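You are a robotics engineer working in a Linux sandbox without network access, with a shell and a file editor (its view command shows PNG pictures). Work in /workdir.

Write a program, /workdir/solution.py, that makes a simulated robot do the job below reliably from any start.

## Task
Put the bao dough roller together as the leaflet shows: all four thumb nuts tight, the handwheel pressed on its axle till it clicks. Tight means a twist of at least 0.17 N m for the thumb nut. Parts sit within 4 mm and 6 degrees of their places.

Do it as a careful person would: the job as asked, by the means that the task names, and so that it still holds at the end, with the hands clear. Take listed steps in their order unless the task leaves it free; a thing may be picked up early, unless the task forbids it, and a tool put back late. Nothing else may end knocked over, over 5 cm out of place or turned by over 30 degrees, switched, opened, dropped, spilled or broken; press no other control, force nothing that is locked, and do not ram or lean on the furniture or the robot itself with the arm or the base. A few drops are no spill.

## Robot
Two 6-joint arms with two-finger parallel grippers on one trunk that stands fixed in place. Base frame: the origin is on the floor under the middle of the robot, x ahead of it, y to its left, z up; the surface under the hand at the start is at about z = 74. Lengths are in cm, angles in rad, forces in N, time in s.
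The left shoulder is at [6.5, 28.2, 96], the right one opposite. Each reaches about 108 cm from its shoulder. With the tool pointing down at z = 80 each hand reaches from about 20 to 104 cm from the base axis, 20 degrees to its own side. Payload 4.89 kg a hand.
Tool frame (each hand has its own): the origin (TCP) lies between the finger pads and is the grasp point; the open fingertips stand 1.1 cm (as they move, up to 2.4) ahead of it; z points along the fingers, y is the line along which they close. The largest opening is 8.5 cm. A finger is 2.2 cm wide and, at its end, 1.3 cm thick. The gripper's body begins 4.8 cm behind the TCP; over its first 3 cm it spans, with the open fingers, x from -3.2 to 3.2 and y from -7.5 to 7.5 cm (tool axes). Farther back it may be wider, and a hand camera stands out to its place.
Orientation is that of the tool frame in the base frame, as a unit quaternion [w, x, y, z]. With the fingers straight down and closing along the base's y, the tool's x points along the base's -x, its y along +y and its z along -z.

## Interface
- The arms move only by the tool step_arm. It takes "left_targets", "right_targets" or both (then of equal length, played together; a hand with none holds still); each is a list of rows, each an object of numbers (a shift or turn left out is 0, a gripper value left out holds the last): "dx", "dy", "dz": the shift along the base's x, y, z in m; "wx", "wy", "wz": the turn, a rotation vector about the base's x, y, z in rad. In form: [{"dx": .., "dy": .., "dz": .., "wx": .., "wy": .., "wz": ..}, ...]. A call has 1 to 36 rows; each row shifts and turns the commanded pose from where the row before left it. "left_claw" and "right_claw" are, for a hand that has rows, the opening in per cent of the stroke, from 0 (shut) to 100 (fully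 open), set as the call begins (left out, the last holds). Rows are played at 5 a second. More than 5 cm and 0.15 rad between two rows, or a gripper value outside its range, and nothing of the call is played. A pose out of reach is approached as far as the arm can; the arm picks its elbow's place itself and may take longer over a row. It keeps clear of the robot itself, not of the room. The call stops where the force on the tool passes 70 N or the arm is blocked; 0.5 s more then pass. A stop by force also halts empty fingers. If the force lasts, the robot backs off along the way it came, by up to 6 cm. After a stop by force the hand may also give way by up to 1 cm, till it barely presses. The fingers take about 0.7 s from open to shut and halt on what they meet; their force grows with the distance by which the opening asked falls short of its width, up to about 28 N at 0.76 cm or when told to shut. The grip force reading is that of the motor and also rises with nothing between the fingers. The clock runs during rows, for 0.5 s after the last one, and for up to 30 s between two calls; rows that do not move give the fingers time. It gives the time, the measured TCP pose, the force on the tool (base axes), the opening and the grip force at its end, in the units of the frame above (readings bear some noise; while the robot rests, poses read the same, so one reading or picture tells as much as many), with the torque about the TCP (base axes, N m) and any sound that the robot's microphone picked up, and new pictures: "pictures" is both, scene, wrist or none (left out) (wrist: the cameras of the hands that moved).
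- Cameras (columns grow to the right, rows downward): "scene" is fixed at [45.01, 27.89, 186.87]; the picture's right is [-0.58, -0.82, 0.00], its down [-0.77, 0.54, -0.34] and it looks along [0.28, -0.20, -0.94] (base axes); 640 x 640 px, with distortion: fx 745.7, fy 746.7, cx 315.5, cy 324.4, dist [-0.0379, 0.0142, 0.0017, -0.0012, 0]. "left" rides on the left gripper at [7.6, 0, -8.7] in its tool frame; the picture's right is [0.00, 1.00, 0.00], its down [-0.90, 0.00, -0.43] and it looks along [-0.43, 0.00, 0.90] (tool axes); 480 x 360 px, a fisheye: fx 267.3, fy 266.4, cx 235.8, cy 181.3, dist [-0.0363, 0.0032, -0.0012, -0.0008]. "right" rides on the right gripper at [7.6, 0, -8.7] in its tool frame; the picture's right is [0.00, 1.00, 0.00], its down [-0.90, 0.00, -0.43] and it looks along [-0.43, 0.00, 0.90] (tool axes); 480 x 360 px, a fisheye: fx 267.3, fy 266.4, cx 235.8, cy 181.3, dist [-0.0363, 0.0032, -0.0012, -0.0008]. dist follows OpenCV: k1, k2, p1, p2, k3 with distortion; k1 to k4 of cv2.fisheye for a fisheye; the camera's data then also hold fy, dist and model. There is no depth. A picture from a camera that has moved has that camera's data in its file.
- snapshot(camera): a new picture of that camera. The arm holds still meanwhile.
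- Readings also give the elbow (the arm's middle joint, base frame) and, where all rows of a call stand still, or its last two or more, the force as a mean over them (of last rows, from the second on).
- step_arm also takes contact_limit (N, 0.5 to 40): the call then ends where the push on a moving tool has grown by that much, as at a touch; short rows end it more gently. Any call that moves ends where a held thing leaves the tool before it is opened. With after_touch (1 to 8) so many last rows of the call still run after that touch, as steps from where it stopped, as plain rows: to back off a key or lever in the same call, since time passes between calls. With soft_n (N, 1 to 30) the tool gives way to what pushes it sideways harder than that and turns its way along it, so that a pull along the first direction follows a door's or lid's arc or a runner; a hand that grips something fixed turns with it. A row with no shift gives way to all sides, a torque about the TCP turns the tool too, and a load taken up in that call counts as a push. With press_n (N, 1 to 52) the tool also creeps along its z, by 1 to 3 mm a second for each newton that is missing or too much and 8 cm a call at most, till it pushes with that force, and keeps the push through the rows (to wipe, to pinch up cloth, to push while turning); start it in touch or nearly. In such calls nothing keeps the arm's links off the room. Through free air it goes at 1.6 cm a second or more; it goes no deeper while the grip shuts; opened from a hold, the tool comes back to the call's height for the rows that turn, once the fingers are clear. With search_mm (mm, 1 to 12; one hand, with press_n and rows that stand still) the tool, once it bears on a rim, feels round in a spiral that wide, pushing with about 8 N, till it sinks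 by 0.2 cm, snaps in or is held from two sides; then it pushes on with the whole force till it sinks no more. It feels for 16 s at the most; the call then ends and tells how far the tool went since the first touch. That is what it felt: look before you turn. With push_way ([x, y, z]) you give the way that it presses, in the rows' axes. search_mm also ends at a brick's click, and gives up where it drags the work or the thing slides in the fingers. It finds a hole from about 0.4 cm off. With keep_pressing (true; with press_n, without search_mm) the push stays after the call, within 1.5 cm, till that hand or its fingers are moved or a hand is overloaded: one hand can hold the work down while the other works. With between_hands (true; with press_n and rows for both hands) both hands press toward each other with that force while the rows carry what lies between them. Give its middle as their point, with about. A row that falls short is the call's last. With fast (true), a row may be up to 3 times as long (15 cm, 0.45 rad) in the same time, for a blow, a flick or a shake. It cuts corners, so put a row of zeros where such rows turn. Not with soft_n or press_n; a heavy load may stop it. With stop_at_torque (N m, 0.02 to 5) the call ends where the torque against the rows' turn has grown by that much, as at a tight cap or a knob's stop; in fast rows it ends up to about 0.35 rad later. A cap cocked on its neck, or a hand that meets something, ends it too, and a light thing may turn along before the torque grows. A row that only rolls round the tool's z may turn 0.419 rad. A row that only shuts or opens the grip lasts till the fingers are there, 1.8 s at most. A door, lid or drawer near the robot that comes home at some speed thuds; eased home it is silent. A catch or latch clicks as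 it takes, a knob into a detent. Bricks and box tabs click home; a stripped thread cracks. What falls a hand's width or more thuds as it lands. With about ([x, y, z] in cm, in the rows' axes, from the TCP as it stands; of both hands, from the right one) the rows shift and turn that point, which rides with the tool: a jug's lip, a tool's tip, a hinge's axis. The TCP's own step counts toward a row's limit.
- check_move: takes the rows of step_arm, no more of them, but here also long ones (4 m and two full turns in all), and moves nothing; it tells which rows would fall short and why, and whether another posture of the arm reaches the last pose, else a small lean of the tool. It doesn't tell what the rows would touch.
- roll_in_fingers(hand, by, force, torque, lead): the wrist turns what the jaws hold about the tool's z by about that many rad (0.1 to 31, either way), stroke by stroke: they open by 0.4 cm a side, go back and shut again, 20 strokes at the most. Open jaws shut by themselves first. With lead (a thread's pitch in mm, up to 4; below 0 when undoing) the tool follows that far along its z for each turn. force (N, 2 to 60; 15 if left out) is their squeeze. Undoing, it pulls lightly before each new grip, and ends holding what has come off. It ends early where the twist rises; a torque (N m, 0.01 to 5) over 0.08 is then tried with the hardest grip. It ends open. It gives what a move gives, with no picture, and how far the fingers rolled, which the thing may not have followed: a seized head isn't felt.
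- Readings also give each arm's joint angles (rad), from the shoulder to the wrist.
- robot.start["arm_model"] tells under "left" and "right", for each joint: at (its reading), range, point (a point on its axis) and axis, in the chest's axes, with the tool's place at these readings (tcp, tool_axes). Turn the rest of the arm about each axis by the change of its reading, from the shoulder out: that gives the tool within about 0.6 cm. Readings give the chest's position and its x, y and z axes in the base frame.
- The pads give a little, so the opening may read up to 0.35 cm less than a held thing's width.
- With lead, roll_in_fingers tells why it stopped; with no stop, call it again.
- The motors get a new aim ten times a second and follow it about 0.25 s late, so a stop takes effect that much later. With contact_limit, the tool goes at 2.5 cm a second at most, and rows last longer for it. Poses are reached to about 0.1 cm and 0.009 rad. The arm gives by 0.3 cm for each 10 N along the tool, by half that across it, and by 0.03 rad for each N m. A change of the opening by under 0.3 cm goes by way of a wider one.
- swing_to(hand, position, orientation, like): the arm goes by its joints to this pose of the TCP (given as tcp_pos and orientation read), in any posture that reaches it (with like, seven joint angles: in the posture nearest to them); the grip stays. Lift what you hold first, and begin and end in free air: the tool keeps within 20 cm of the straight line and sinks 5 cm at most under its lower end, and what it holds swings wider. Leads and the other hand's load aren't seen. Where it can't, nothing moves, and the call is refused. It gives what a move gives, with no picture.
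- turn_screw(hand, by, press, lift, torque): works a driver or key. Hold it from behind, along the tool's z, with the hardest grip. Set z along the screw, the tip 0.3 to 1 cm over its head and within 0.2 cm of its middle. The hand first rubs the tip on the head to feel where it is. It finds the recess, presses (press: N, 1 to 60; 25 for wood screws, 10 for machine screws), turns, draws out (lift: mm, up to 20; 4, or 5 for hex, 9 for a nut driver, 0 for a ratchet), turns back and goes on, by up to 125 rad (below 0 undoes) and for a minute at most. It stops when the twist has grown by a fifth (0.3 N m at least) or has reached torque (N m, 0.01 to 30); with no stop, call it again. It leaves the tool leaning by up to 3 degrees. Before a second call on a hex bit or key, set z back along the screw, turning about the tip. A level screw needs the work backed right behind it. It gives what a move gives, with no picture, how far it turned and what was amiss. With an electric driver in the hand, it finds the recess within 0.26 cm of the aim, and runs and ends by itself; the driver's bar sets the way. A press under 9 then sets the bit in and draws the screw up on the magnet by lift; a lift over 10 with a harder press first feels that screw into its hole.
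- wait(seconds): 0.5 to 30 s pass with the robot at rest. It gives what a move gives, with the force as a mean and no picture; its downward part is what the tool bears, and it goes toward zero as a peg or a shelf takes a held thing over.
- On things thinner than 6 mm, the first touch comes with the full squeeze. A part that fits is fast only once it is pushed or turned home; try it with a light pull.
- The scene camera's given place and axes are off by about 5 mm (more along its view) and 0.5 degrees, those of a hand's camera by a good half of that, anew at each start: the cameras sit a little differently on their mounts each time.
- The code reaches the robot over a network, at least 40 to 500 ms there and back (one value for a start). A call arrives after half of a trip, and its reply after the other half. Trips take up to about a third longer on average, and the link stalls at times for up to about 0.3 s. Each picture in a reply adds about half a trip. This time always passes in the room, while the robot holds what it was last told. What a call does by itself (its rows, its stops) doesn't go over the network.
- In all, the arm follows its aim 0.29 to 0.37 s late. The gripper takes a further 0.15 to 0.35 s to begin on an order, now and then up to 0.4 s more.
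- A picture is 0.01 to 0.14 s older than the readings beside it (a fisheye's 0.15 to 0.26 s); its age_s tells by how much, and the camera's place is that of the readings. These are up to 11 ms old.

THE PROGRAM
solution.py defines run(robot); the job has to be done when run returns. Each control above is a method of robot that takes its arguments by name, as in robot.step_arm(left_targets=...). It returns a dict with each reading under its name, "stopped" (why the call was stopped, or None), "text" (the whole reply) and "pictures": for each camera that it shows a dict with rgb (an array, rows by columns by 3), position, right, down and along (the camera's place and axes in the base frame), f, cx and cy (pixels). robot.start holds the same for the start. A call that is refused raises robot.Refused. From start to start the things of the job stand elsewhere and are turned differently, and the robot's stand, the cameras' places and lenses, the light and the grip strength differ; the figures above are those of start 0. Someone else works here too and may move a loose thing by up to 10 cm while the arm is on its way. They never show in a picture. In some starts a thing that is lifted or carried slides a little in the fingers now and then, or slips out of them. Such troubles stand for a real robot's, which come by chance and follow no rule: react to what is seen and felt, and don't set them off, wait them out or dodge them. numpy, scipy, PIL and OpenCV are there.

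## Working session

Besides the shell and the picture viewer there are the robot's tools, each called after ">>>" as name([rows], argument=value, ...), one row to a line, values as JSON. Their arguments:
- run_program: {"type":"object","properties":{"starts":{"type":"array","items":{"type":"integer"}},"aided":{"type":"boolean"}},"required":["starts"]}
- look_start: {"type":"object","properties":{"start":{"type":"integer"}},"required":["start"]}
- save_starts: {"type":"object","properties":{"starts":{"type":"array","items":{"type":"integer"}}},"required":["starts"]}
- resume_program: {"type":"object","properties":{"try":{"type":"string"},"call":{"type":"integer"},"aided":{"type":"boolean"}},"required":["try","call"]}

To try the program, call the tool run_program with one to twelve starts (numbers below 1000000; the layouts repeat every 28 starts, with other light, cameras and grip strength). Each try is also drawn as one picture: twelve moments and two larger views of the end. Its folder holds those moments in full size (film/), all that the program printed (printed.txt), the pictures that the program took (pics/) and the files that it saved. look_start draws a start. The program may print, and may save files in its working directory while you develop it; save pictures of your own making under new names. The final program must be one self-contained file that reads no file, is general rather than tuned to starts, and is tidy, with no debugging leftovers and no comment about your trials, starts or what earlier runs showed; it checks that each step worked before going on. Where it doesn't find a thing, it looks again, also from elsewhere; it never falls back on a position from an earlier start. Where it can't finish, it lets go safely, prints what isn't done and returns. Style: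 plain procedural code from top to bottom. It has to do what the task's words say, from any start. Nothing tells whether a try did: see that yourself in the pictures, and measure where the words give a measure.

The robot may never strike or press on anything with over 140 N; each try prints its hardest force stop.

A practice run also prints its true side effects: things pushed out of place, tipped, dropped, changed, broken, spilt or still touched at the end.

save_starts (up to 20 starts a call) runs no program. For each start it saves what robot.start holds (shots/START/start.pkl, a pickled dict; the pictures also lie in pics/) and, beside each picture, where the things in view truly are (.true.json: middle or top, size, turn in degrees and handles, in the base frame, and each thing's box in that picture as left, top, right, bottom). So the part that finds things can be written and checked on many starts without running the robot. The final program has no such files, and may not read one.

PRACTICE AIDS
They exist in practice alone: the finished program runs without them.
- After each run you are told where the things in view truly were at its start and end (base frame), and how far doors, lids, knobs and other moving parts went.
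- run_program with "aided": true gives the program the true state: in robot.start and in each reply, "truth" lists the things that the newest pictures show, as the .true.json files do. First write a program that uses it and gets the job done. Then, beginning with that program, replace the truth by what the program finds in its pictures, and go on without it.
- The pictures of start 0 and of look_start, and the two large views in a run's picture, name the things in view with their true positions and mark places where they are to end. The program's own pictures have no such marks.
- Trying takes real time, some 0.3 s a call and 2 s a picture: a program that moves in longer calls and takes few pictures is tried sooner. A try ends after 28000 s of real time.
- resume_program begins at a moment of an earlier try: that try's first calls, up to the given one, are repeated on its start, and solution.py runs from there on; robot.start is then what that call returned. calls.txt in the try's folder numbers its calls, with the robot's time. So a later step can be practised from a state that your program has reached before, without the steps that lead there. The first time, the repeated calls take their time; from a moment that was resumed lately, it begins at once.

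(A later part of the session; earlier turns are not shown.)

>>> run_program(starts=[5,13,16,22,17,0], aided=true)

```text
start 5: the program ran to its end; ended at 1754 s after 420 calls; force stops 0; side effects: none; picture: runs/025_start5/film.png
truly, at the start (base frame, cm): brass block middle [66.5, 30.3, 75.3], turned 17.0 degrees; brass block middle [61.1, 37.0, 75.3], turned 1.0 degrees; white block middle [57.5, 11.4, 76.0], turned -141.0 degrees; white block middle [82.0, 20.0, 76.0], turned 128.0 degrees; black block middle [68.7, 14.7, 75.2], turned 6.0 degrees; black block middle [73.7, 34.9, 75.2], turned 41.0 degrees; wooden roller middle [64.0, -23.4, 76.3], turned 10.0 degrees; steel roller middle [70.7, -23.4, 76.3], turned 10.0 degrees; finger guard middle [79.4, -24.5, 75.0], turned -91.0 degrees; feed shelf middle [92.7, 26.7, 75.0], turned -60.0 degrees; dough tray middle [95.4, 0.3, 75.1], turned -1.0 degrees; thumb nut middle [73.1, 21.0, 74.7], turned 107.0 degrees; thumb nut middle [94.7, -7.8, 74.7], turned -128.0 degrees; thumb nut middle [88.1, -16.6, 74.7], turned 117.0 degrees; thumb nut middle [99.4, -8.1, 74.7], turned -175.0 degrees; handwheel middle [90.5, -33.4, 76.1], turned -12.0 degrees
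truly, at the end (base frame, cm): brass block middle [74.5, 9.0, 76.1], turned 90.0 degrees; brass block middle [74.5, -5.0, 76.1], turned 89.0 degrees; white block middle [74.5, -5.1, 79.4], turned -90.0 degrees; white block middle [74.5, 9.0, 79.4], turned 90.0 degrees; black block middle [74.5, 9.0, 82.6], turned 90.0 degrees; black block middle [74.4, -5.1, 82.6], turned 90.0 degrees; wooden roller middle [74.5, 2.0, 77.4], turned -180.0 degrees; steel roller middle [74.5, 0.6, 81.4], turned 0.0 degrees; finger guard middle [74.4, 2.0, 84.8], turned -90.0 degrees; feed shelf middle [67.3, 2.0, 79.6], turned -90.0 degrees; dough tray middle [82.0, 2.1, 75.9], turned 90.0 degrees; thumb nut middle [72.1, 9.0, 84.9], turned 80.0 degrees; thumb nut middle [76.9, 9.0, 84.9], turned -48.0 degrees; thumb nut middle [72.1, -5.0, 84.9], turned 97.0 degrees; thumb nut middle [76.9, -5.0, 84.9], turned -104.0 degrees; handwheel middle [74.5, -9.5, 81.4], turned 179.0 degrees

start 13: the program crashed; ended at 610 s after 160 calls; force stops 0; side effects: none; picture: runs/025_start13/film.png
truly, at the start (base frame, cm): brass block middle [61.1, 11.2, 75.3], turned -11.0 degrees; brass block middle [77.7, 18.3, 75.3], turned -33.0 degrees; white block middle [72.0, 37.0, 76.0], turned -10.0 degrees; white block middle [61.6, -3.5, 76.0], turned 15.0 degrees; black block middle [67.4, 22.5, 75.2], turned -2.0 degrees; black block middle [68.1, 29.2, 75.2], turned 100.0 degrees; wooden roller middle [63.9, -28.3, 76.3], turned 2.0 degrees; steel roller middle [70.6, -29.3, 76.3], turned 2.0 degrees; finger guard middle [81.6, -28.7, 75.0], turned -114.0 degrees; feed shelf middle [92.2, 27.8, 75.0], turned -158.0 degrees; dough tray middle [93.9, 10.1, 75.1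], turned 38.0 degrees; thumb nut middle [74.0, 12.2, 74.7], turned -14.0 degrees; thumb nut middle [105.2, -35.1, 74.7], turned -33.0 degrees; thumb nut middle [58.6, -11.8, 74.7], turned -109.0 degrees; thumb nut middle [65.6, -16.6, 74.7], turned -75.0 degrees; handwheel middle [93.9, -28.3, 76.1], turned 35.0 degrees
truly, at the end (base frame, cm): brass block middle [61.1, 11.2, 75.3], turned -11.0 degrees; brass block middle [77.7, 18.3, 75.3], turned -33.0 degrees; white block middle [72.0, 37.0, 76.0], turned -10.0 degrees; white block middle [69.0, 11.9, 76.0], turned 180.0 degrees; black block middle [67.4, 22.5, 75.2], turned -2.0 degrees; black block middle [68.1, 29.2, 75.2], turned 100.0 degrees; wooden roller middle [63.9, -28.3, 76.3], turned 2.0 degrees; steel roller middle [70.6, -29.3, 76.3], turned 2.0 degrees; finger guard middle [81.6, -28.7, 75.0], turned -114.0 degrees; feed shelf middle [92.2, 27.8, 75.0], turned -158.0 degrees; dough tray middle [82.0, -2.9, 75.9], turned -90.0 degrees; thumb nut middle [74.0, 12.2, 74.7], turned -14.0 degrees; thumb nut middle [105.2, -35.1, 74.7], turned -33.0 degrees; thumb nut middle [58.6, -11.8, 74.7], turned -109.0 degrees; thumb nut middle [65.6, -16.6, 74.7], turned -75.0 degrees; handwheel middle [93.9, -28.3, 76.1], turned 35.0 degrees
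the left hand was stopped: stopped in row 9 (left hand): the held thing left the tool; the commanded pose is now the measured one
no dough tray is to be seen
no dough tray is to be seen
no dough tray is to be seen
Traceback (most recent call last):
  File "solution.py", line 1280, in run
    persist(fit_part, step)
    ~~~~~~~^^^^^^^^^^^^^^^^
  File "solution.py", line 1264, in persist
    return action(*arguments)
  File "solution.py", line 1240, in fit_part
    raise Trouble(f"no {step['name']} is to be seen")
<run_path>.Trouble: no dough tray is to be seen

start 16: the program crashed; ended at 338 s after 94 calls; force stops 0; side effects: none; picture: runs/025_start16/film.png
truly, at the start (base frame, cm): brass block middle [69.3, 17.8, 75.3], turned -118.0 degrees; brass block middle [58.6, -5.2, 75.3], turned -161.0 degrees; white block middle [91.9, 39.5, 76.0], turned 136.0 degrees; white block middle [82.4, 43.0, 76.0], turned -126.0 degrees; black block middle [64.6, 24.9, 75.2], turned -79.0 degrees; black block middle [73.0, 27.1, 75.2], turned 79.0 degrees; wooden roller middle [61.1, -26.7, 76.3], turned 15.0 degrees; steel roller middle [67.8, -26.2, 76.3], turned 15.0 degrees; finger guard middle [79.4, -25.5, 75.0], turned -84.0 degrees; feed shelf middle [84.1, 23.9, 75.0], turned 94.0 degrees; dough tray middle [93.1, 12.0, 75.1], turned -92.0 degrees; thumb nut middle [99.5, 22.1, 74.7], turned -92.0 degrees; thumb nut middle [96.9, 2.0, 74.7], turned -58.0 degrees; thumb nut middle [75.7, -10.6, 74.7], turned 170.0 degrees; thumb nut middle [92.2, -29.6, 74.7], turned -110.0 degrees; handwheel middle [88.6, -12.1, 76.1], turned -81.0 degrees
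truly, at the end (base frame, cm): brass block middle [69.3, 17.8, 75.3], turned -118.0 degrees; brass block middle [58.6, -5.2, 75.3], turned -161.0 degrees; white block middle [91.9, 39.5, 76.0], turned 136.0 degrees; white block middle [82.4, 43.0, 76.0], turned -126.0 degrees; black block middle [64.6, 24.9, 75.2], turned -79.0 degrees; black block middle [73.0, 27.1, 75.2], turned 79.0 degrees; wooden roller middle [61.1, -26.7, 76.3], turned 15.0 degrees; steel roller middle [67.8, -26.2, 76.3], turned 15.0 degrees; finger guard middle [79.4, -25.5, 75.0], turned -84.0 degrees; feed shelf middle [84.1, 23.9, 75.0], turned 94.0 degrees; dough tray middle [74.0, 16.8, 76.4], turned 125.0 degrees; thumb nut middle [99.5, 22.1, 74.7], turned -92.0 degrees; thumb nut middle [96.9, 2.0, 74.7], turned -58.0 degrees; thumb nut middle [75.7, -10.6, 74.7], turned 170.0 degrees; thumb nut middle [92.2, -29.6, 74.7], turned -110.0 degrees; handwheel middle [88.6, -12.1, 76.1], turned -81.0 degrees
the left hand was stopped: stopped in row 13 (left hand): the held thing left the tool; the commanded pose is now the measured one
the dough tray is not where it should be
the dough tray is not where it should be
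the dough tray is not where it should be
Traceback (most recent call last):
  File "solution.py", line 1280, in run
    persist(fit_part, step)
    ~~~~~~~^^^^^^^^^^^^^^^^
  File "solution.py", line 1264, in persist
    return action(*arguments)
  File "solution.py", line 1250, in fit_part
    {"thumb nut": screw, "handwheel": press}.get(step["name"], put)(pick(thing, plan))
                                                                    ~~~~^^^^^^^^^^^^^
  File "solution.py", line 1057, in pick
    sight(thing, look(hand, thing["pose"] @ grip["pose"], step=0.6, contact_limit=6))
    ~~~~~^^^^^^^^^^^^^^^^^^^^^^^^^^^^^^^^^^^^^^^^^^^^^^^^^^^^^^^^^^^^^^^^^^^^^^^^^^^^
  File "solution.py", line 1047, in sight
    raise Trouble(f"the {thing['name']} is not where it should be")
<run_path>.Trouble: the dough tray is not where it should be

start 22: the program ran to its end; ended at 1497 s after 409 calls; force stops 0; side effects: none; picture: runs/025_start22/film.png
truly, at the start (base frame, cm): brass block middle [60.7, -8.4, 75.3], turned -124.0 degrees; brass block middle [70.0, 20.7, 75.3], turned 96.0 degrees; white block middle [79.8, 22.4, 76.0], turned 95.0 degrees; white block middle [59.5, 11.5, 76.0], turned -176.0 degrees; black block middle [65.9, 27.4, 75.2], turned 4.0 degrees; black block middle [77.7, 38.9, 75.2], turned 85.0 degrees; wooden roller middle [62.5, -25.4, 76.3], turned -9.0 degrees; steel roller middle [68.9, -27.6, 76.3], turned -9.0 degrees; finger guard middle [80.7, -35.5, 75.0], turned -84.0 degrees; feed shelf middle [92.3, 25.8, 75.0], turned -36.0 degrees; dough tray middle [92.4, 14.1, 75.1], turned -177.0 degrees; thumb nut middle [97.0, 7.4, 74.7], turned 16.0 degrees; thumb nut middle [85.3, -22.5, 74.7], turned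 -21.0 degrees; thumb nut middle [79.0, -20.2, 74.7], turned -19.0 degrees; thumb nut middle [99.4, -27.4, 74.7], turned 71.0 degrees; handwheel middle [93.7, 1.4, 76.1], turned 176.0 degrees
truly, at the end (base frame, cm): brass block middle [74.5, -5.0, 76.1], turned -90.0 degrees; brass block middle [74.5, 9.1, 76.1], turned 90.0 degrees; white block middle [74.5, 9.0, 79.4], turned 90.0 degrees; white block middle [74.5, -4.9, 79.4], turned -90.0 degrees; black block middle [74.5, 9.0, 82.6], turned 90.0 degrees; black block middle [74.5, -5.0, 82.6], turned 90.0 degrees; wooden roller middle [74.5, 2.1, 77.4], turned 0.0 degrees; steel roller middle [74.5, 0.8, 81.4], turned 0.0 degrees; finger guard middle [74.5, 2.1, 84.8], turned 90.0 degrees; feed shelf middle [67.4, 2.0, 79.6], turned -90.0 degrees; dough tray middle [81.9, 2.0, 75.9], turned 90.0 degrees; thumb nut middle [72.1, 9.0, 84.9], turned -97.0 degrees; thumb nut middle [72.1, -5.0, 84.9], turned -36.0 degrees; thumb nut middle [76.9, 9.0, 84.9], turned -24.0 degrees; thumb nut middle [76.9, -5.0, 84.9], turned 144.0 degrees; handwheel middle [74.5, -9.4, 81.4], turned 0.0 degrees

start 17: the program ran to its end; ended at 1612 s after 449 calls; force stops 0; side effects: none; picture: runs/025_start17/film.png
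truly, at the start (base frame, cm): brass block middle [77.5, 21.9, 75.3], turned 84.0 degrees; brass block middle [65.6, 17.6, 75.3], turned 166.0 degrees; white block middle [60.2, 14.5, 76.0], turned 152.0 degrees; white block middle [88.5, 37.3, 76.0], turned -120.0 degrees; black block middle [71.6, 30.2, 75.2], turned -86.0 degrees; black block middle [65.1, 26.8, 75.2], turned 90.0 degrees; wooden roller middle [60.1, -20.6, 76.3], turned -5.0 degrees; steel roller middle [66.5, -22.4, 76.3], turned -5.0 degrees; finger guard middle [75.1, -23.3, 75.0], turned 92.0 degrees; feed shelf middle [91.3, 24.6, 75.0], turned -94.0 degrees; dough tray middle [94.2, -10.2, 75.1], turned 151.0 degrees; thumb nut middle [83.4, -22.6, 74.7], turned 148.0 degrees; thumb nut middle [78.0, 14.7, 74.7], turned 55.0 degrees; thumb nut middle [95.7, -21.4, 74.7], turned 21.0 degrees; thumb nut middle [92.7, 3.5, 74.7], turned 10.0 degrees; handwheel middle [92.2, -35.4, 76.1], turned 74.0 degrees
truly, at the end (base frame, cm): brass block middle [74.5, -5.1, 76.1], turned 90.0 degrees; brass block middle [74.4, 9.0, 76.1], turned 89.0 degrees; white block middle [74.5, 8.9, 79.4], turned 90.0 degrees; white block middle [74.5, -5.1, 79.4], turned -90.0 degrees; black block middle [74.5, -5.1, 82.6], turned -90.0 degrees; black block middle [74.5, 9.0, 82.6], turned 90.0 degrees; wooden roller middle [74.5, 1.8, 77.4], turned 180.0 degrees; steel roller middle [74.5, 0.6, 81.4], turned 0.0 degrees; finger guard middle [74.4, 2.1, 85.0], turned 90.0 degrees; feed shelf middle [67.4, 2.0, 79.6], turned -90.0 degrees; dough tray middle [81.9, 2.1, 75.9], turned -90.0 degrees; thumb nut middle [72.1, -5.0, 85.3], turned -100.0 degrees; thumb nut middle [72.1, 9.0, 84.9], turned -125.0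 degrees; thumb nut middle [76.9, -5.0, 85.3], turned -117.0 degrees; thumb nut middle [76.9, 9.0, 84.9], turned 156.0 degrees; handwheel middle [74.6, -9.5, 81.4], turned -180.0 degrees

start 0: the program ran to its end; ended at 1600 s after 468 calls; force stops 0; side effects: none; picture: runs/025_start0/film.png
truly, at the start (base frame, cm): brass block middle [65.8, 44.2, 75.3], turned 128.0 degrees; brass block middle [77.6, 19.2, 75.3], turned -84.0 degrees; white block middle [65.4, 20.6, 76.0], turned 90.0 degrees; white block middle [82.6, 29.7, 76.0], turned -131.0 degrees; black block middle [66.9, 27.2, 75.2], turned -143.0 degrees; black block middle [70.0, 35.2, 75.2], turned -110.0 degrees; wooden roller middle [67.2, -30.1, 76.3], turned 19.0 degrees; steel roller middle [73.8, -29.0, 76.3], turned 19.0 degrees; finger guard middle [84.4, -25.5, 75.0], turned 88.0 degrees; feed shelf middle [94.3, 27.4, 75.0], turned 116.0 degrees; dough tray middle [93.7, 5.2, 75.1], turned -82.0 degrees; thumb nut middle [73.9, 13.9, 74.7], turned -1.0 degrees; thumb nut middle [89.5, -8.2, 74.7], turned -56.0 degrees; thumb nut middle [64.4, -12.3, 74.7], turned 0.0 degrees; thumb nut middle [94.3, -9.8, 74.7], turned 175.0 degrees; handwheel middle [96.3, -36.5, 76.1], turned 164.0 degrees
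truly, at the end (base frame, cm): brass block middle [74.6, -4.9, 76.1], turned 90.0 degrees; brass block middle [74.5, 9.0, 76.1], turned -90.0 degrees; white block middle [74.5, 9.1, 79.4], turned 90.0 degrees; white block middle [74.5, -5.0, 79.4], turned -90.0 degrees; black block middle [74.5, 9.1, 82.6], turned -90.0 degrees; black block middle [74.5, -4.9, 82.6], turned -90.0 degrees; wooden roller middle [74.5, 2.1, 77.4], turned 0.0 degrees; steel roller middle [74.5, 0.8, 81.4], turned 0.0 degrees; finger guard middle [74.6, 2.0, 84.8], turned -90.0 degrees; feed shelf middle [67.3, 2.0, 79.6], turned 90.0 degrees; dough tray middle [82.1, 2.0, 75.9], turned 90.0 degrees; thumb nut middle [72.1, 9.0, 84.9], turned 2.0 degrees; thumb nut middle [76.9, 9.0, 84.9], turned 13.0 degrees; thumb nut middle [72.1, -5.0, 84.9], turned 3.0 degrees; thumb nut middle [76.9, -5.0, 84.9], turned -107.0 degrees; handwheel middle [74.6, -9.4, 81.4], turned 0.0 degrees
the dough tray does not sit right
```

```bash
cd /workdir; grep -n "STEP thumb" runs/025_start22/log.txt | head -2; awk '/STEP thumb/{n++} n==1' runs/025_start22/log.txt | sed -E 's/right_tcp[^|]*\|[^|]*\|[^|]*\|[^|]*\|[^|]*\|//' | cut -c1-520; echo; awk '/STEP handwheel/{n++} n==1' runs/025_start22/log.txt | sed -E 's/left_tcp[^|]*\|[^|]*\|[^|]*\|[^|]*\|[^|]*\|//' | cut -c1-620
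```

```text
225:[  495.2 c237] STEP thumb nut [97.016  7.361 74.   ]
258:[  791.1 c284] STEP thumb nut [ 79.059 -20.19   74.   ]
[  495.2 c237] STEP thumb nut [97.016  7.361 74.   ]
[  495.2 c237]   plan halfway left tilt 22 width 2.2 gap 4.0 drop 0 seat [79. 16. 74.]
[  507.2 c240]     sight thumb nut [97.026  7.334 74.   ] off 0.029 support 0.75 err [ 0.03 -0.07  0.  ] tilt 0
[  511.1 c241]     sight thumb nut [97.144  7.25  74.   ] off 0.144 support 0.68 err [ 0.14 -0.15  0.  ] tilt 0
[  514.7 c244]     gap 2.17 40.8 [-0.5, 0.4, 0.6]
[  514.7 c244]     sight thumb nut [97.123  7.222 74.   ] off 0.035 support 0.76 err [ 0.22 -0.08  0.  ] tilt 0
[  523.4 c247]     in hand [-0.002 -0.006 -0.002] [-0.    -0.005  0.   ] support 0.73 gap 2.17 err [-0.09 -0.16 -0.05] tilt 0 prior err [-0.09 -0.16 -0.05] tilt 0
[  528.3 c249]     STOP [-0.069 -0.089 -0.236] [-0.2, 0.9, 0.6] [0.01, 0.04, -0.02] 2.17 stopped in row 8 (left hand): the force on the tool changed by as much as was asked; the commanded pose now lies on the row's line, as far along as the tool got
[  532.8 c252]     sight thumb nut [79.026 16.164 74.   ] off 0.167 support 0.72 err [ 0.03 -0.04 -0.  ] tilt 0
[  532.8 c252]   plan direct left tilt 0 width 2.2 gap 4.0 drop 0.0 seat [72.103  9.031 84.2  ]
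[  539.9 c254]     sight thumb nut [79.124 16.233 74.   ] off 0.119 support 0.79 err [0.12 0.03 0.  ] tilt 0
[  543.5 c255]     sight thumb nut [79.139 16.228 74.   ] off 0.017 support 0.61 err [0.14 0.03 0.  ] tilt 0
[  547.0 c258]     gap 2.13 40.9 [-0.5, 0.6, 0.3]
[  547.0 c258]     sight thumb nut [79.139 16.192 74.   ] off 0.036 support 0.65 err [ 0.14 -0.01  0.  ] tilt 0
[  552.0 c261]     in hand [-0.005  0.002  0.014] [-0.     0.006 -0.   ] support 0.63 gap 2.13 err [0.1  0.03 0.05] tilt 0 prior err [0.1  0.03 0.04] tilt 0
[  556.6 c266]     approached [-0.023 -0.007 -0.005] [-0.    -0.002 -0.   ]
[  559.7 c267]     down [ 0.087 -0.011  0.755] [1.8, 0.6, 4.0]
[  588.6 c268]     TEXT 0.6246661299628662 left_tcp_pos: [72.08, 8.98, 87.39] | left_force: [0.0, 0.3, -0.5] | left_mean force: [0.06, -0.01, 0.1] | left_moment: [0.01, -0.03, 0.01] | left_finger_gap: 3.22 | left_gripper_force: 0.1 |  right_gripper_force: 0.0 | fingers rolled: 6.283 | strokes: 4
[  589.7 c269]     sight thumb nut [72.104  9.025 84.952] off 0.128 support 0.67 err [0.   0.02 0.15] tilt 0
[  619.5 c270]     TEXT 0.5146732286346438 left_tcp_pos: [72.16, 9.0, 87.28] | left_force: [0.1, 0.4, -0.2] | left_mean force: [-0.14, 0.01, -0.05] | left_moment: [-0.01, -0.02, 0.01] | left_finger_gap: 3.22 | left_gripper_force: 0.1 |  right_gripper_force: 0.2 | fingers rolled: 6.283 | strokes: 4
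[  620.6 c271]     sight thumb nut [72.104  9.031 84.814] off 0.1 support 0.67 err [0.   0.03 0.11] tilt 0
[  672.7 c272]     TEXT 0.31452731097386355 left_tcp_pos: [72.07, 9.0, 87.08] | left_force: [0.3, 0.2, -0.4] | left_mean force: [0.06, -0.04, -0.02] | left_moment: [-0.03, -0.01, -0.01] | left_finger_gap: 3.22 | left_gripper_force: 0.0 |  right_gripper_force: 0.1 | fingers rolled: 12.566 | strokes: 6
[  673.8 c273]     sight thumb nut [72.102  9.037 84.537] off 0.023 support 0.65 err [0.   0.04 0.14] tilt 0
[  734.1 c274]     TEXT 0.10450420160613527 left_tcp_pos: [72.08, 9.0, 86.87] | left_force: [0.3, 1.1, 0.2] | left_mean force: [-0.13, 0.0, -0.22] | left_moment: [-0.02, 0.05, 0.03] | left_finger_gap: 3.26 | left_gripper_force: 0.1 |  right_gripper_force: 0.1 | fingers rolled: 12.566 | strokes: 7
[  735.2 c275]     sight thumb nut [72.104  9.03  84.331] off 0.027 support 0.63 err [0.   0.03 0.13] tilt 0
[  747.9 c276]     TEXT 0.12446791621961406 left_tcp_pos: [72.09, 9.0, 86.89] | left_force: [-0.3, 0.2, -0.8] | left_mean force: [-0.11, -0.3, -0.04] | left_moment: [-0.02, 0.0, -0.01] | left_finger_gap: 3.22 | left_gripper_force: 0.0 |  right_gripper_force: 0.1 | fingers rolled: 0.244 | strokes: 2 | stopped: the twist at the wrist rose to the torque asked for
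[  749.0 c277]     sight thumb nut [72.103  9.029 84.316] off 0.003 support 0.56 err [0.   0.03 0.12] tilt 0
[  761.3 c278]     TEXT 0.12441488064882211 left_tcp_pos: [72.09, 9.01, 86.89] | left_force: [-0.3, 0.6, -0.4] | left_mean force: [0.15, 0.23, 0.08] | left_moment: [0.0, -0.02, 0.0] | left_finger_gap: 3.22 | left_gripper_force: 0.2 |  right_gripper_force: 0.0 | fingers rolled: 0.017 | strokes: 2 | stopped: the twist at the wrist rose to the torque asked for
[  762.4 c279]     sight thumb nut [72.103  9.028 84.315] off 0.009 support 0.6 err [0.   0.03 0.12] tilt 0
[  775.0 c280]     TEXT 0.13445030743242725 left_tcp_pos: [72.1, 9.01, 86.9] | left_force: [-0.7, -1.2, -0.3] | left_mean force: [-0.01, -0.01, 0.07] | left_moment: [-0.01, 0.0, 0.03] | left_finger_gap: 3.22 | left_gripper_force: 0.0 |  right_gripper_force: 0.1 | fingers rolled: 0.0 | strokes: 2 | stopped: the twist at the wrist rose to the torque asked for
[  776.1 c281]     sight thumb nut [72.105  9.031 84.32 ] off 0.014 support 0.61 err [0.   0.03 0.12] tilt 0
[  788.4 c282]     TEXT 0.14446553179741173 left_tcp_pos: [72.11, 9.01, 86.91] | left_force: [-0.9, -0.4, -0.5] | left_mean force: [0.11, 0.06, -0.03] | left_moment: [-0.01, 0.05, -0.01] | left_finger_gap: 3.22 | left_gripper_force: 0.0 |  right_gripper_force: 0.0 | fingers rolled: 0.0 | strokes: 2 | stopped: the twist at the wrist rose to the torque asked for
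[  789.5 c283]     sight thumb nut [72.107  9.036 84.336] off 0.011 support 0.65 err [0.01 0.04 0.14] tilt 0

[ 1403.5 c371] STEP handwheel [93.696  1.414 74.   ]
[ 1403.5 c371]   plan halfway left tilt 22 width 5.6 gap 7.4 drop 0 seat [83. 20. 74.]
[ 1416.6 c374]     sight handwheel [93.682  1.412 74.   ] off 0.014 support 0.66 err [-0.02  0.01  0.  ] tilt 0
[ 1420.3 c375]     sight handwheel [93.72   1.408 74.   ] off 0.038 support 0.55 err [0.02 0.01 0.  ] tilt 0
[ 1424.4 c378]     gap 5.52 40.7 [0.2, -0.9, 0.6]
[ 1424.4 c378]     sight handwheel [93.763  1.461 74.   ] off 0.068 support 0.46 err [ 0.06 -0.04  0.  ] tilt 0
[ 1432.9 c381]     in hand [-0.013 -0.029  0.047] [-0.001 -0.03   0.   ] support 0.54 gap 5.52 err [ 0.03 -0.07  0.06] tilt 0 prior err [ 0.01 -0.09  0.01] tilt 0
[ 1437.6 c383]     STOP [-0.133  0.028 -0.41 ] [0.5, 0.4, 0.6] [-0.01, 0.05, 0.03] 5.52 stopped in row 8 (left hand): the force on the tool changed by as much as was asked; the commanded pose now lies on the row's line, as far along as the tool got
[ 1441.5 c386]     sight handwheel [83.042 20.027 74.   ] off 0.05 support 0.72 err [ 0.04 -0.07 -0.  ] tilt 0
[ 1441.5 c386]   plan direct right tilt 38 width 5.6 gap 7.4 drop 0.0 seat [74.495 -7.47  81.4  ]
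[ 1454.0 c389]     sight handwheel [83.016 19.989 74.   ] off 0.046 support 0.81 err [ 0.02 -0.11 -0.  ] tilt 0
[ 1457.6 c390]     sight handwheel [83.046 20.034 74.   ] off 0.054 support 0.79 err [ 0.05 -0.07 -0.  ] tilt 0
[ 1462.0 c393]     gap 5.61 40.8 [3.8, 1.6, 1.3]
[ 1462.0 c393]     sight handwheel [83.071 20.057 74.   ] off 0.034 support 0.72 err [-0.03 -0.04 -0.  ] tilt 0
[ 1472.5 c396]     in hand [0.001 0.    0.017] [ 0.001 -0.008 -0.002] support 0.78 gap 5.61 err [ 0.03 -0.01  0.01] tilt 90 prior err [ 0.03 -0.01  0.01] tilt 90
[ 1477.2 c401]     approached [-0.055  0.092  0.03 ] [ 0.001 -0.    -0.004]
[ 1481.5 c402]     down [-0.056  0.102 -0.019] [0.4, -0.8, -0.5]
[ 1483.5 c403]     TEXT -0.38470719844873047  left_gripper_force: 0.1 | right_tcp_pos: [74.43, -9.48, 82.53] | right_force: [-0.2, -0.6, -0.7] | right_mean force: [-0.81, -8.82, -0.44] | right_moment: [-0.16, -0.01, 0.01] | right_finger_gap: 5.61 | right_gripper_force: 40.4 | right joints allow a turn about the tool's z of: [4.538, -1.396] | the right tool went since the first touch: [0.03, 0.08, 0.03] | heard: snap | stopped in row 7 (right hand): it sank and bears again, or is held from two sides; the commanded pose is now the measured one
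[ 1484.6 c404]     in hand [ 0.001 -0.006  0.004] [ 0.001  0.007 -0.002] support 0.77 gap 5.61 err [0.04 0.01 0.04] tilt 90 prior err [0.04 0.02 0.02] tilt 90
[ 1484.6 c404]     at [-0.013 -0.05  -0.38 ]
[ 1486.5 c405]     TEXT -0.21429082751376383  right_tcp_pos: [74.46, -9.65, 82.49] | right_force: [0.8, 5.4, 1.1] | right_moment: [0.01, -0.02, 0.01] | right_finger_gap: 5.61 | right_gripper_force: 40.4 | right joints allow a turn about the tool's z of: [4.538, -1.396]
```

```bash
cd /workdir; for r in 5 17 0 22; do echo "== $r"; awk '/STEP thumb/{n++} n>=1' runs/025_start$r/log.txt | grep -E "TEXT|STEP|down|STOP|TROUBLE" | sed -E 's/(left|right)_(tcp_pos|moment|finger_gap|gripper_force|force): [^|]*\|//g; s/the twist at the wrist rose to the torque asked for/TORQUE/; s/(left|right) joints allow[^|]*//; s/the commanded pose.*//; s/TEXT (-?[0-9]\.[0-9]{2})[0-9]*/\1/; s/(left|right)_mean force/F/g;s/ +/ /g' | grep -v "rolled: 0.0" | cut -c1-230 > tmp/n$r.txt; done; cat tmp/n17.txt; echo; grep -v rolled tmp/n5.txt | tail -22;  tail -5 tmp/n0.txt
```

```text
== 5
== 17
== 0
== 22
[ 511.4 c240] STEP thumb nut [78.033 14.703 74. ]
[ 543.6 c252] STOP [ 0.086 -0.117 -0.35 ] [-0.1, 0.5, 0.3] [-0.03, -0.02, -0.02] 2.22 stopped in row 8 (left hand): the force on the tool changed by as much as was asked; 
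[ 575.7 c270] down [ 0.044 -0.005 0.739] [2.1, -2.7, 4.3]
[ 605.1 c271] 0.58 F: [-0.07, -0.23, -0.26] | F: [-0.2, 0.06, 0.07] | fingers rolled: 6.283 | strokes: 4
[ 636.5 c273] 0.44 F: [-0.06, -0.15, -0.06] | F: [-0.09, -0.06, -0.04] | fingers rolled: 6.283 | strokes: 4
[ 690.1 c275] 0.26 F: [0.06, 0.01, -0.08] | F: [0.05, 0.05, -0.13] | fingers rolled: 12.566 | strokes: 6
[ 743.2 c277] 0.12 F: [0.0, 0.07, -0.27] | F: [-0.18, -0.13, -0.06] | fingers rolled: 11.292 | strokes: 6 | stopped: TORQUE
[ 773.7 c281] 0.14 F: [0.0, 0.09, -0.05] | F: [0.02, -0.02, -0.05] | fingers rolled: 0.82 | strokes: 2 | stopped: TORQUE
[ 789.8 c283] 0.13 F: [-0.09, 0.0, 0.15] | F: [0.18, 0.0, -0.04] | fingers rolled: 0.593 | strokes: 2 | stopped: TORQUE
[ 815.4 c285] 0.13 F: [0.06, 0.23, 0.2] | F: [-0.2, -0.05, 0.01] | fingers rolled: 1.065 | strokes: 3 | stopped: TORQUE
[ 818.2 c287] STEP thumb nut [92.756 3.553 74. ]
[ 845.2 c298] STOP [ 0.01 0.009 -0.304] [0.2, 0.2, 0.1] [-0.02, 0.01, -0.02] 2.2 stopped in row 8 (left hand): the force on the tool changed by as much as was asked; 
[ 877.4 c316] STOP [ 0.076 -0.083 -0.794] [-0.5, -0.7, 0.6] [-0.01, -0.02, 0.0] 2.23 stopped in row 10 (left hand): the force on the tool changed by as much as was asked; 
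[ 877.4 c316] down [-0.085 -0.085 1.293] [-0.5, -0.7, 0.6]
[ 908.3 c318] 1.07 F: [0.2, 0.11, -0.16] | F: [0.0, 0.29, -0.06] | fingers rolled: 6.283 | strokes: 4
[ 939.0 c320] 0.94 F: [0.08, 0.02, 0.07] | F: [0.07, -0.11, 0.09] | fingers rolled: 6.283 | strokes: 4
[ 992.6 c322] 0.71 F: [0.0, -0.13, 0.15] | F: [-0.05, -0.09, 0.07] | fingers rolled: 12.566 | strokes: 6
[ 1046.0 c324] 0.59 F: [-0.3, -0.16, 0.05] | F: [0.19, 0.01, 0.08] | fingers rolled: 12.566 | strokes: 6
[ 1063.5 c326] 0.57 F: [-0.24, -0.11, 0.04] | F: [-0.07, -0.13, 0.04] | fingers rolled: 1.012 | strokes: 2 | stopped: TORQUE
[ 1107.7 c334] STEP thumb nut [ 83.41 -22.668 74. ]
[ 1137.5 c350] STOP [-0.1 -0.068 -0.266] [-0.1, 0.1, 1.0] [0.01, -0.04, 0.0] 2.19 stopped in row 12 (right hand): the force on the tool changed by as much as was asked; 
[ 1137.5 c350] down [ 0.093 -0.056 0.766] [-0.1, 0.1, 1.0]
[ 1166.5 c351] 0.72 F: [-0.05, -0.1, 0.11] | F: [0.03, -0.14, -0.04] | fingers rolled: 6.283 | strokes: 4
[ 1197.0 c353] 0.69 F: [-0.11, 0.01, -0.01] | F: [0.27, 0.22, -0.03] | fingers rolled: 6.283 | strokes: 4
[ 1227.4 c355] 0.61 F: [0.12, 0.13, 0.21] | F: [0.02, -0.06, 0.04] | fingers rolled: 4.416 | strokes: 4 | stopped: TORQUE
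[ 1299.9 c365] 0.68 F: [0.12, 0.16, 0.01] | F: [-0.11, -0.08, -0.16] | fingers rolled: 0.977 | strokes: 2 | stopped: TORQUE
[ 1302.7 c367] STEP thumb nut [ 95.709 -21.385 74. ]
[ 1330.4 c378] STOP [ 0.021 -0.044 -0.354] [0.1, 0.1, -0.3] [0.04, 0.02, -0.02] 2.18 stopped in row 8 (right hand): the force on the tool changed by as much as was asked; 
[ 1361.6 c396] STOP [-0.057 -0.012 -0.232] [3.4, 0.0, -0.2] [-0.06, -0.11, 0.03] 2.12 stopped in row 13 (right hand): the force on the tool changed by as much as was asked; 
[ 1361.6 c396] down [ 0.054 -0.007 0.732] [3.4, 0.0, -0.2]
[ 1390.5 c397] 0.67 F: [0.13, -0.11, -0.16] | F: [-0.13, -0.24, -0.03] | fingers rolled: 6.283 | strokes: 4
[ 1421.0 c399] 0.56 F: [0.06, -0.12, 0.18] | F: [-0.22, 0.1, -0.03] | fingers rolled: 6.283 | strokes: 4
[ 1459.0 c401] 0.45 F: [0.1, -0.14, -0.06] | F: [0.12, 0.06, 0.26] | fingers rolled: 4.171 | strokes: 5 | stopped: TORQUE
[ 1530.0 c413] STEP handwheel [ 92.302 -35.385 74. ]
[ 1555.2 c424] STOP [ 0.025 -0.016 -0.353] [-0.7, -0.7, 0.2] [-0.03, -0.01, 0.0] 5.54 stopped in row 8 (right hand): the force on the tool changed by as much as was asked; 
[ 1594.0 c442] down [-0.037 0.013 0.037] [-0.5, -0.4, -0.6]
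[ 1598.2 c443] -1.15 F: [-0.02, -0.09, -0.09] | F: [-0.63, -15.12, 0.01] | | the right tool went since the first touch: [0.06, 0.99, 0.13] | heard: snap | stopped in row 10 (right hand): it sank and bears again, or is held from tw
[ 1601.2 c445] -0.88 

[ 553.6 c251] STEP thumb nut [73.101 21.029 74. ]
[ 584.9 c267] STOP [-0.053 -0.037 -0.287] [0.1, 0.1, 0.7] [-0.02, -0.03, 0.02] 2.08 stopped in row 12 (left hand): the force on the tool changed by as much as was asked; 
[ 584.9 c267] down [ 0.054 -0.035 0.787] [0.1, 0.1, 0.7]
[ 879.3 c284] STEP thumb nut [94.759 -7.908 74. ]
[ 911.2 c296] STOP [-0.086 0.007 -0.314] [0.1, 0.5, 0.1] [0.01, 0.01, 0.01] 2.11 stopped in row 8 (right hand): the force on the tool changed by as much as was asked; 
[ 945.1 c314] down [ 0.043 -0.027 0.769] [1.2, -1.0, 3.9]
[ 1129.9 c325] STEP thumb nut [ 88.12 -16.657 74. ]
[ 1157.8 c340] STOP [-0.012 -0.001 -0.257] [1.1, 0.4, 0.7] [0.0, 0.02, 0.02] 2.12 stopped in row 12 (right hand): the force on the tool changed by as much as was asked; 
[ 1157.8 c340] down [ 0.009 -0.008 0.757] [1.1, 0.4, 0.7]
[ 1452.5 c357] STEP thumb nut [99.471 -8.111 74. ]
[ 1480.9 c368] STOP [-0.173 -0.048 -0.219] [0.9, -0.2, -0.1] [0.01, 0.0, -0.03] 2.18 stopped in row 8 (right hand): the force on the tool changed by as much as was asked; 
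[ 1514.6 c386] STOP [-0.034 -0.006 -0.298] [1.0, 0.9, 0.0] [-0.02, 0.0, 0.01] 2.16 stopped in row 12 (right hand): the force on the tool changed by as much as was asked; 
[ 1514.6 c386] down [ 0.037 -0.001 0.798] [1.0, 0.9, 0.0]
[ 1701.6 c397] STEP handwheel [ 90.473 -33.437 74. ]
[ 1732.8 c412] STOP [-0.552 -0.006 -1.009] [-0.1, -0.9, 0.0] [-0.02, 0.02, 0.03] 5.59 stopped in row 12 (right hand): the force on the tool changed by as much as was asked; 
[ 1732.8 c412] down [ 0.003 -1.05 -0.008] [-0.1, -0.9, 0.0]
[ 1739.3 c414] -0.69 F: [0.02, 0.0, -0.05] | F: [0.02, -8.23, -0.74] | | the right tool went since the first touch: [-0.03, 1.74, -0.27] | heard: snap | stopped in row 10 (right hand): it sank and bears again, or is held from two 
[ 1742.5 c416] -0.44 
[ 1523.0 c432] STEP handwheel [ 96.324 -36.481 74. ]
[ 1548.8 c443] STOP [-0.096 0.036 -0.366] [0.4, 0.1, 0.1] [-0.02, -0.01, 0.02] 5.53 stopped in row 8 (right hand): the force on the tool changed by as much as was asked; 
[ 1585.1 c461] down [0.04 0.094 0.028] [-2.0, -0.1, 0.8]
[ 1587.1 c462] -0.41 F: [0.2, 0.13, -0.17] | F: [-2.57, -7.94, -0.14] | | the right tool went since the first touch: [-0.01, 0.08, 0.02] | heard: snap | stopped in row 8 (right hand): it sank and bears again, or is held from two s
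[ 1590.0 c464] -0.15 
```

```bash
cd /workdir; for r in 13 16 0; do echo "== $r"; grep -v -E "candidate|stock|found" runs/025_start$r/log.txt | awk '/STEP feed/{exit} {print}' | cut -c1-200 | head -42 | tail -n +3; done
```

```text
== 13
[   64.5 c17] MAKE ROOM white block
[   64.5 c17]   plan halfway left tilt 0 width 1.6 gap 3.4 drop 0 seat [69. 12. 74.]
[   98.1 c19]     sight white block [61.631 -3.505 74.   ] off 0.048 support 0.8 err [ 0.03 -0.    0.  ] tilt 0
[  101.8 c20]     sight white block [61.635 -3.514 74.   ] off 0.01 support 0.71 err [ 0.04 -0.01  0.  ] tilt 0
[  105.2 c23]     gap 1.61 21.9 [0.0, 0.7, 0.3]
[  105.2 c23]     sight white block [61.693 -3.497 74.   ] off 0.06 support 0.68 err [-0.01  0.    0.  ] tilt 0
[  114.3 c26]     in hand [ 0.001 -0.007  0.052] [0.001 0.001 0.   ] support 0.8 gap 1.61 err [-0.05 -0.01  0.01] tilt 0 prior err [-0.04 -0.01 -0.04] tilt 0
[  118.9 c28]     STOP [ 0.041  0.023 -0.362] [0.3, -0.2, 0.3] [0.01, 0.0, 0.0] 1.61 stopped in row 8 (left hand): the force on the tool changed by as much as was asked; the commanded pose now lies on
[  123.4 c31]     sight white block [68.975 12.016 74.   ] off 0.03 support 0.81 err [-0.03  0.12  0.  ] tilt 0
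[  123.4 c31] STEP dough tray [93.927 10.148 74.   ]
[  123.4 c31]   plan direct left tilt 22 width 6.6 gap 8.4 drop 0.0 seat [81.966 -2.968 74.8  ]
[  131.8 c33]     sight dough tray [93.839 10.156 74.   ] off 0.088 support 0.66 err [-0.06  0.06 -0.  ] tilt 0
[  135.5 c34]     sight dough tray [93.898 10.099 74.   ] off 0.083 support 0.49 err [-0. -0. -0.] tilt 0
[  139.6 c37]     gap 6.6 21.7 [0.4, 0.8, 0.2]
[  139.6 c37]     sight dough tray [93.907 10.109 74.   ] off 0.013 support 0.47 err [ 0.01  0.01 -0.  ] tilt 0
[  150.1 c40]     STOP [ 0.144 -0.025  0.136] [0.3, -0.3, 0.9] [-0.02, 0.0, -0.01] 0.0 stopped in row 9 (left hand): the held thing left the tool; the commanded pose is now the measured one
[  150.1 c40] TROUBLE the left hand was stopped: stopped in row 9 (left hand): the held thing left the tool; the commanded pose is now the measured one
[  260.8 c70] TROUBLE no dough tray is to be seen
[  381.8 c100] TROUBLE no dough tray is to be seen
[  494.8 c130] TROUBLE no dough tray is to be seen
== 16
[   64.0 c17] STEP dough tray [93.101 11.948 74.   ]
[   64.0 c17]   plan halfway left tilt 30 width 6.6 gap 8.4 drop 0 seat [77. 36. 74.]
[  101.8 c19]     sight dough tray [93.035 11.86  74.   ] off 0.109 support 0.64 err [-0.07 -0.14 -0.  ] tilt 0
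[  105.5 c20]     sight dough tray [93.027 11.959 74.   ] off 0.099 support 0.69 err [-0.07 -0.04 -0.  ] tilt 0
[  109.7 c23]     gap 6.61 31.3 [-0.4, -0.9, -0.2]
[  109.7 c23]     sight dough tray [93.096 11.912 74.   ] off 0.084 support 0.64 err [ 0.1  -0.09 -0.  ] tilt 0
[  118.6 c26]     in hand [-0.023  0.005 -0.035] [-0.001  0.007 -0.   ] support 0.52 gap 6.61 err [-0.08 -0.06 -0.04] tilt 0 prior err [-0.06 -0.06 -0.01] tilt 0
[  123.3 c28]     STOP [ 0.195  0.003 -0.187] [0.1, -0.8, 1.1] [0.05, 0.01, -0.01] 6.61 stopped in row 8 (left hand): the force on the tool changed by as much as was asked; the commanded pose now lies
[  127.6 c31]     sight dough tray [76.993 36.027 74.   ] off 0.028 support 0.68 err [-0.01 -0.07  0.  ] tilt 0
[  127.6 c31]   plan direct left tilt 0 width 6.6 gap 8.4 drop 0.0 seat [81.997  2.038 74.799]
[  131.9 c33]     sight dough tray [76.983 36.087 74.   ] off 0.06 support 0.73 err [-0.02 -0.01  0.  ] tilt 0
[  135.7 c34]     sight dough tray [76.942 36.06  74.   ] off 0.048 support 0.45 err [-0.06 -0.04  0.  ] tilt 0
[  140.0 c37]     gap 6.59 30.6 [0.5, 0.4, -0.1]
[  140.0 c37]     sight dough tray [76.757 35.889 74.   ] off 0.252 support 0.45 err [-0.24 -0.21  0.  ] tilt 0
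[  144.6 c39]     STOP [14.979 -2.067 -0.05 ] [0.2, 1.0, 0.2] [-0.12, -0.04, 0.03] 3.63 stopped in row 13 (left hand): the held thing left the tool; the commanded pose is now the measured one
[  144.6 c39] TROUBLE the left hand was stopped: stopped in row 13 (left hand): the held thing left the tool; the commanded pose is now the measured one
[  171.2 c48] STEP dough tray [73.975 16.859 74.   ]
[  171.2 c48]   plan direct left tilt 0 width 6.6 gap 8.4 drop 0.0 seat [81.997  2.038 74.799]
[  187.3 c51]     sight dough tray [74.114 16.619 74.   ] off 0.277 support 0.59 err [ 0.11 -0.18 -1.3 ] tilt 156
[  191.1 c52]     sight dough tray [74.098 16.703 74.   ] off 0.085 support 0.29 err [ 0.1 -0.1 -1.3] tilt 156
[  191.1 c52] TROUBLE the dough tray is not where it should be
[  223.3 c62] STEP dough tray [74.039 16.806 74.   ]
[  223.3 c62]   plan direct left tilt 0 width 6.6 gap 8.4 drop 0.0 seat [81.997  2.038 74.799]
[  236.3 c65]     sight dough tray [74.12  16.676 74.   ] off 0.153 support 0.52 err [ 0.12 -0.12 -1.3 ] tilt 156
[  240.0 c66]     sight dough tray [74.312 16.858 74.   ] off 0.264 support 0.32 err [ 0.31  0.06 -1.3 ] tilt 156
[  240.0 c66] TROUBLE the dough tray is not where it should be
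[  271.9 c76] STEP dough tray [74.002 16.837 74.   ]
[  271.9 c76]   plan direct left tilt 0 width 6.6 gap 8.4 drop 0.0 seat [81.997  2.038 74.799]
[  284.8 c79]     sight dough tray [74.104 16.684 74.   ] off 0.185 support 0.54 err [ 0.1  -0.12 -1.3 ] tilt 156
[  288.5 c80]     sight dough tray [74.196 16.552 74.   ] off 0.16 support 0.27 err [ 0.2  -0.25 -1.3 ] tilt 156
[  288.5 c80] TROUBLE the dough tray is not where it should be
[  320.9 c90] STEP dough tray [74.022 16.837 74.   ]
[  320.9 c90]   plan direct left tilt 0 width 6.6 gap 8.4 drop 0.0 seat [81.997  2.038 74.799]
[  333.7 c93]     sight dough tray [74.101 16.716 74.   ] off 0.145 support 0.53 err [ 0.1  -0.08 -1.3 ] tilt 156
[  337.5 c94]     sight dough tray [74.357 16.792 74.   ] off 0.267 support 0.3 err [ 0.36 -0.01 -1.3 ] tilt 156
== 0
[   62.3 c17] STEP dough tray [93.66   5.257 74.   ]
[   62.3 c17]   plan halfway left tilt 30 width 6.6 gap 8.4 drop 0 seat [87. 38. 74.]
[   96.2 c19]     sight dough tray [93.659  5.278 74.   ] off 0.022 support 0.73 err [-0.04  0.08 -0.  ] tilt 0
[   99.8 c20]     sight dough tray [93.634  5.344 74.   ] off 0.07 support 0.54 err [-0.07  0.14  0.  ] tilt 0
[  104.5 c23]     gap 6.6 27.4 [0.0, -0.2, -0.2]
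[  104.5 c23]     sight dough tray [93.589  5.334 74.   ] off 0.046 support 0.54 err [-0.01  0.13  0.  ] tilt 0
[  114.7 c26]     in hand [0.011 0.005 0.019] [ 0.002 -0.002 -0.001] support 0.59 gap 6.6 err [-0.08 -0.09 -0.04] tilt 0 prior err [-0.08 -0.09 -0.06] tilt 0
[  119.5 c28]     STOP [-0.14  -0.038 -0.285] [0.2, -0.3, -0.1] [0.01, 0.0, 0.02] 6.6 stopped in row 8 (left hand): the force on the tool changed by as much as was asked; the commanded pose now lies o
[  123.3 c31]     sight dough tray [87.1   38.021 74.   ] off 0.102 support 0.76 err [-0.    0.02 -0.  ] tilt 0
[  123.3 c31]   plan direct left tilt 0 width 6.6 gap 8.4 drop 0.0 seat [82.007  2.073 74.8  ]
[  127.6 c33]     sight dough tray [87.055 38.08  74.   ] off 0.074 support 0.67 err [-0.04  0.08 -0.  ] tilt 0
[  131.3 c34]     sight dough tray [87.084 37.99  74.   ] off 0.094 support 0.6 err [-0.02 -0.01 -0.  ] tilt 0
[  135.7 c37]     gap 6.62 28.0 [-0.4, -0.5, 0.3]
[  135.7 c37]     sight dough tray [87.505 38.368 74.   ] off 0.565 support 0.55 err [ 0.41  0.37 -0.  ] tilt 0
[  144.9 c40]     in hand [ 0.016 -0.002  0.084] [-0.002 -0.013  0.001] support 0.65 gap 6.62 err [ 0.01 -0.52  0.08] tilt 0 prior err [-0.   -0.53 -0.  ] tilt 0
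[  149.5 c45]     approached [-0.009  0.048 -0.063] [ 0.005 -0.004 -0.007]
[  151.6 c46]     down [0.016 0.011 0.402] [1.3, -2.2, 6.4]
[  152.7 c47]     in hand [-0.001  0.063  0.027] [0.001 0.048 0.   ] support 0.6 gap 6.62 err [ 0.01 -0.51  0.02] tilt 4 prior err [ 0.01 -0.52 -0.01] tilt 4
[  154.0 c48]     down [-0.019  0.007  0.388] [-2.2, -0.4, 9.9]
[  155.1 c49]     in hand [-0.004  0.074 -0.002] [ 0.001  0.05  -0.   ] support 0.57 gap 6.62 err [ 0.   -0.51 -0.02] tilt 4 prior err [ 0.01 -0.53 -0.01] tilt 4
[  159.8 c52]     sight dough tray [81.913  2.517 74.6  ] off 0.496 support 0.75 err [-0.09 -0.09 -0.6 ] tilt 4
[  159.8 c52]     seated [-0.093  0.445 -0.199] [ 0.58  -0.069 -0.318]
[  159.8 c52] TROUBLE the dough tray does not sit right
[  190.9 c62] STEP dough tray [82.084  2.77  74.6  ]
[  190.9 c62]   plan direct left tilt 0 width 6.6 gap 8.4 drop 0.0 seat [82.007  2.073 74.8  ]
[  203.9 c65]     sight dough tray [81.941  2.739 74.6  ] off 0.147 support 0.73 err [-0.06  0.13 -0.6 ] tilt 4
[  207.5 c66]     sight dough tray [82.271  2.571 74.6  ] off 0.371 support 0.59 err [ 0.27 -0.04 -0.6 ] tilt 4
[  211.8 c69]     gap 6.64 27.8 [-4.0, 0.0, 1.6]
[  211.8 c69]     sight dough tray [82.354  2.498 74.6  ] off 0.111 support 0.54 err [ 0.25 -0.11 -0.6 ] tilt 4
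[  221.9 c72]     in hand [ 0.013 -0.025  0.751] [-0.002 -0.01   0.001] support 0.42 gap 6.64 err [-0.26  0.15  0.15] tilt 3 prior err [-0.27  0.17 -0.6 ] tilt 3
[  226.6 c77]     approached [-0.039 -0.034 -0.026] [ 0.004 -0.001 -0.   ]
[  228.7 c78]     STOP [-0.011 -0.15  -0.533] [-1.0, 0.1, 0.2] [-0.02, -0.03, -0.05] 6.64 stopped in row 7 (left hand): the force on the tool changed by as much as was asked; the commanded pose now li
[  228.7 c78]     down [-0.156 -0.021  0.534] [-1.0, 0.1, 0.2]
[  229.8 c79]     in hand [-0.005  0.016 -0.541] [ 0.001  0.013 -0.001] support 0.48 gap 6.64 err [-0.24  0.15 -0.29] tilt 3 prior err [-0.24  0.15  0.25] tilt 3
[  231.1 c80]     down [-0.152 -0.015 -0.018] [-8.9, 0.2, 3.0]
[  235.7 c83]     sight dough tray [82.09   2.074 74.949] off 0.171 support 0.86 err [-0.01  0.08  0.15] tilt 0
[  235.7 c83]     seated [-0.084 -0.002  0.149] [ 0.188 -0.007 -0.139]
```

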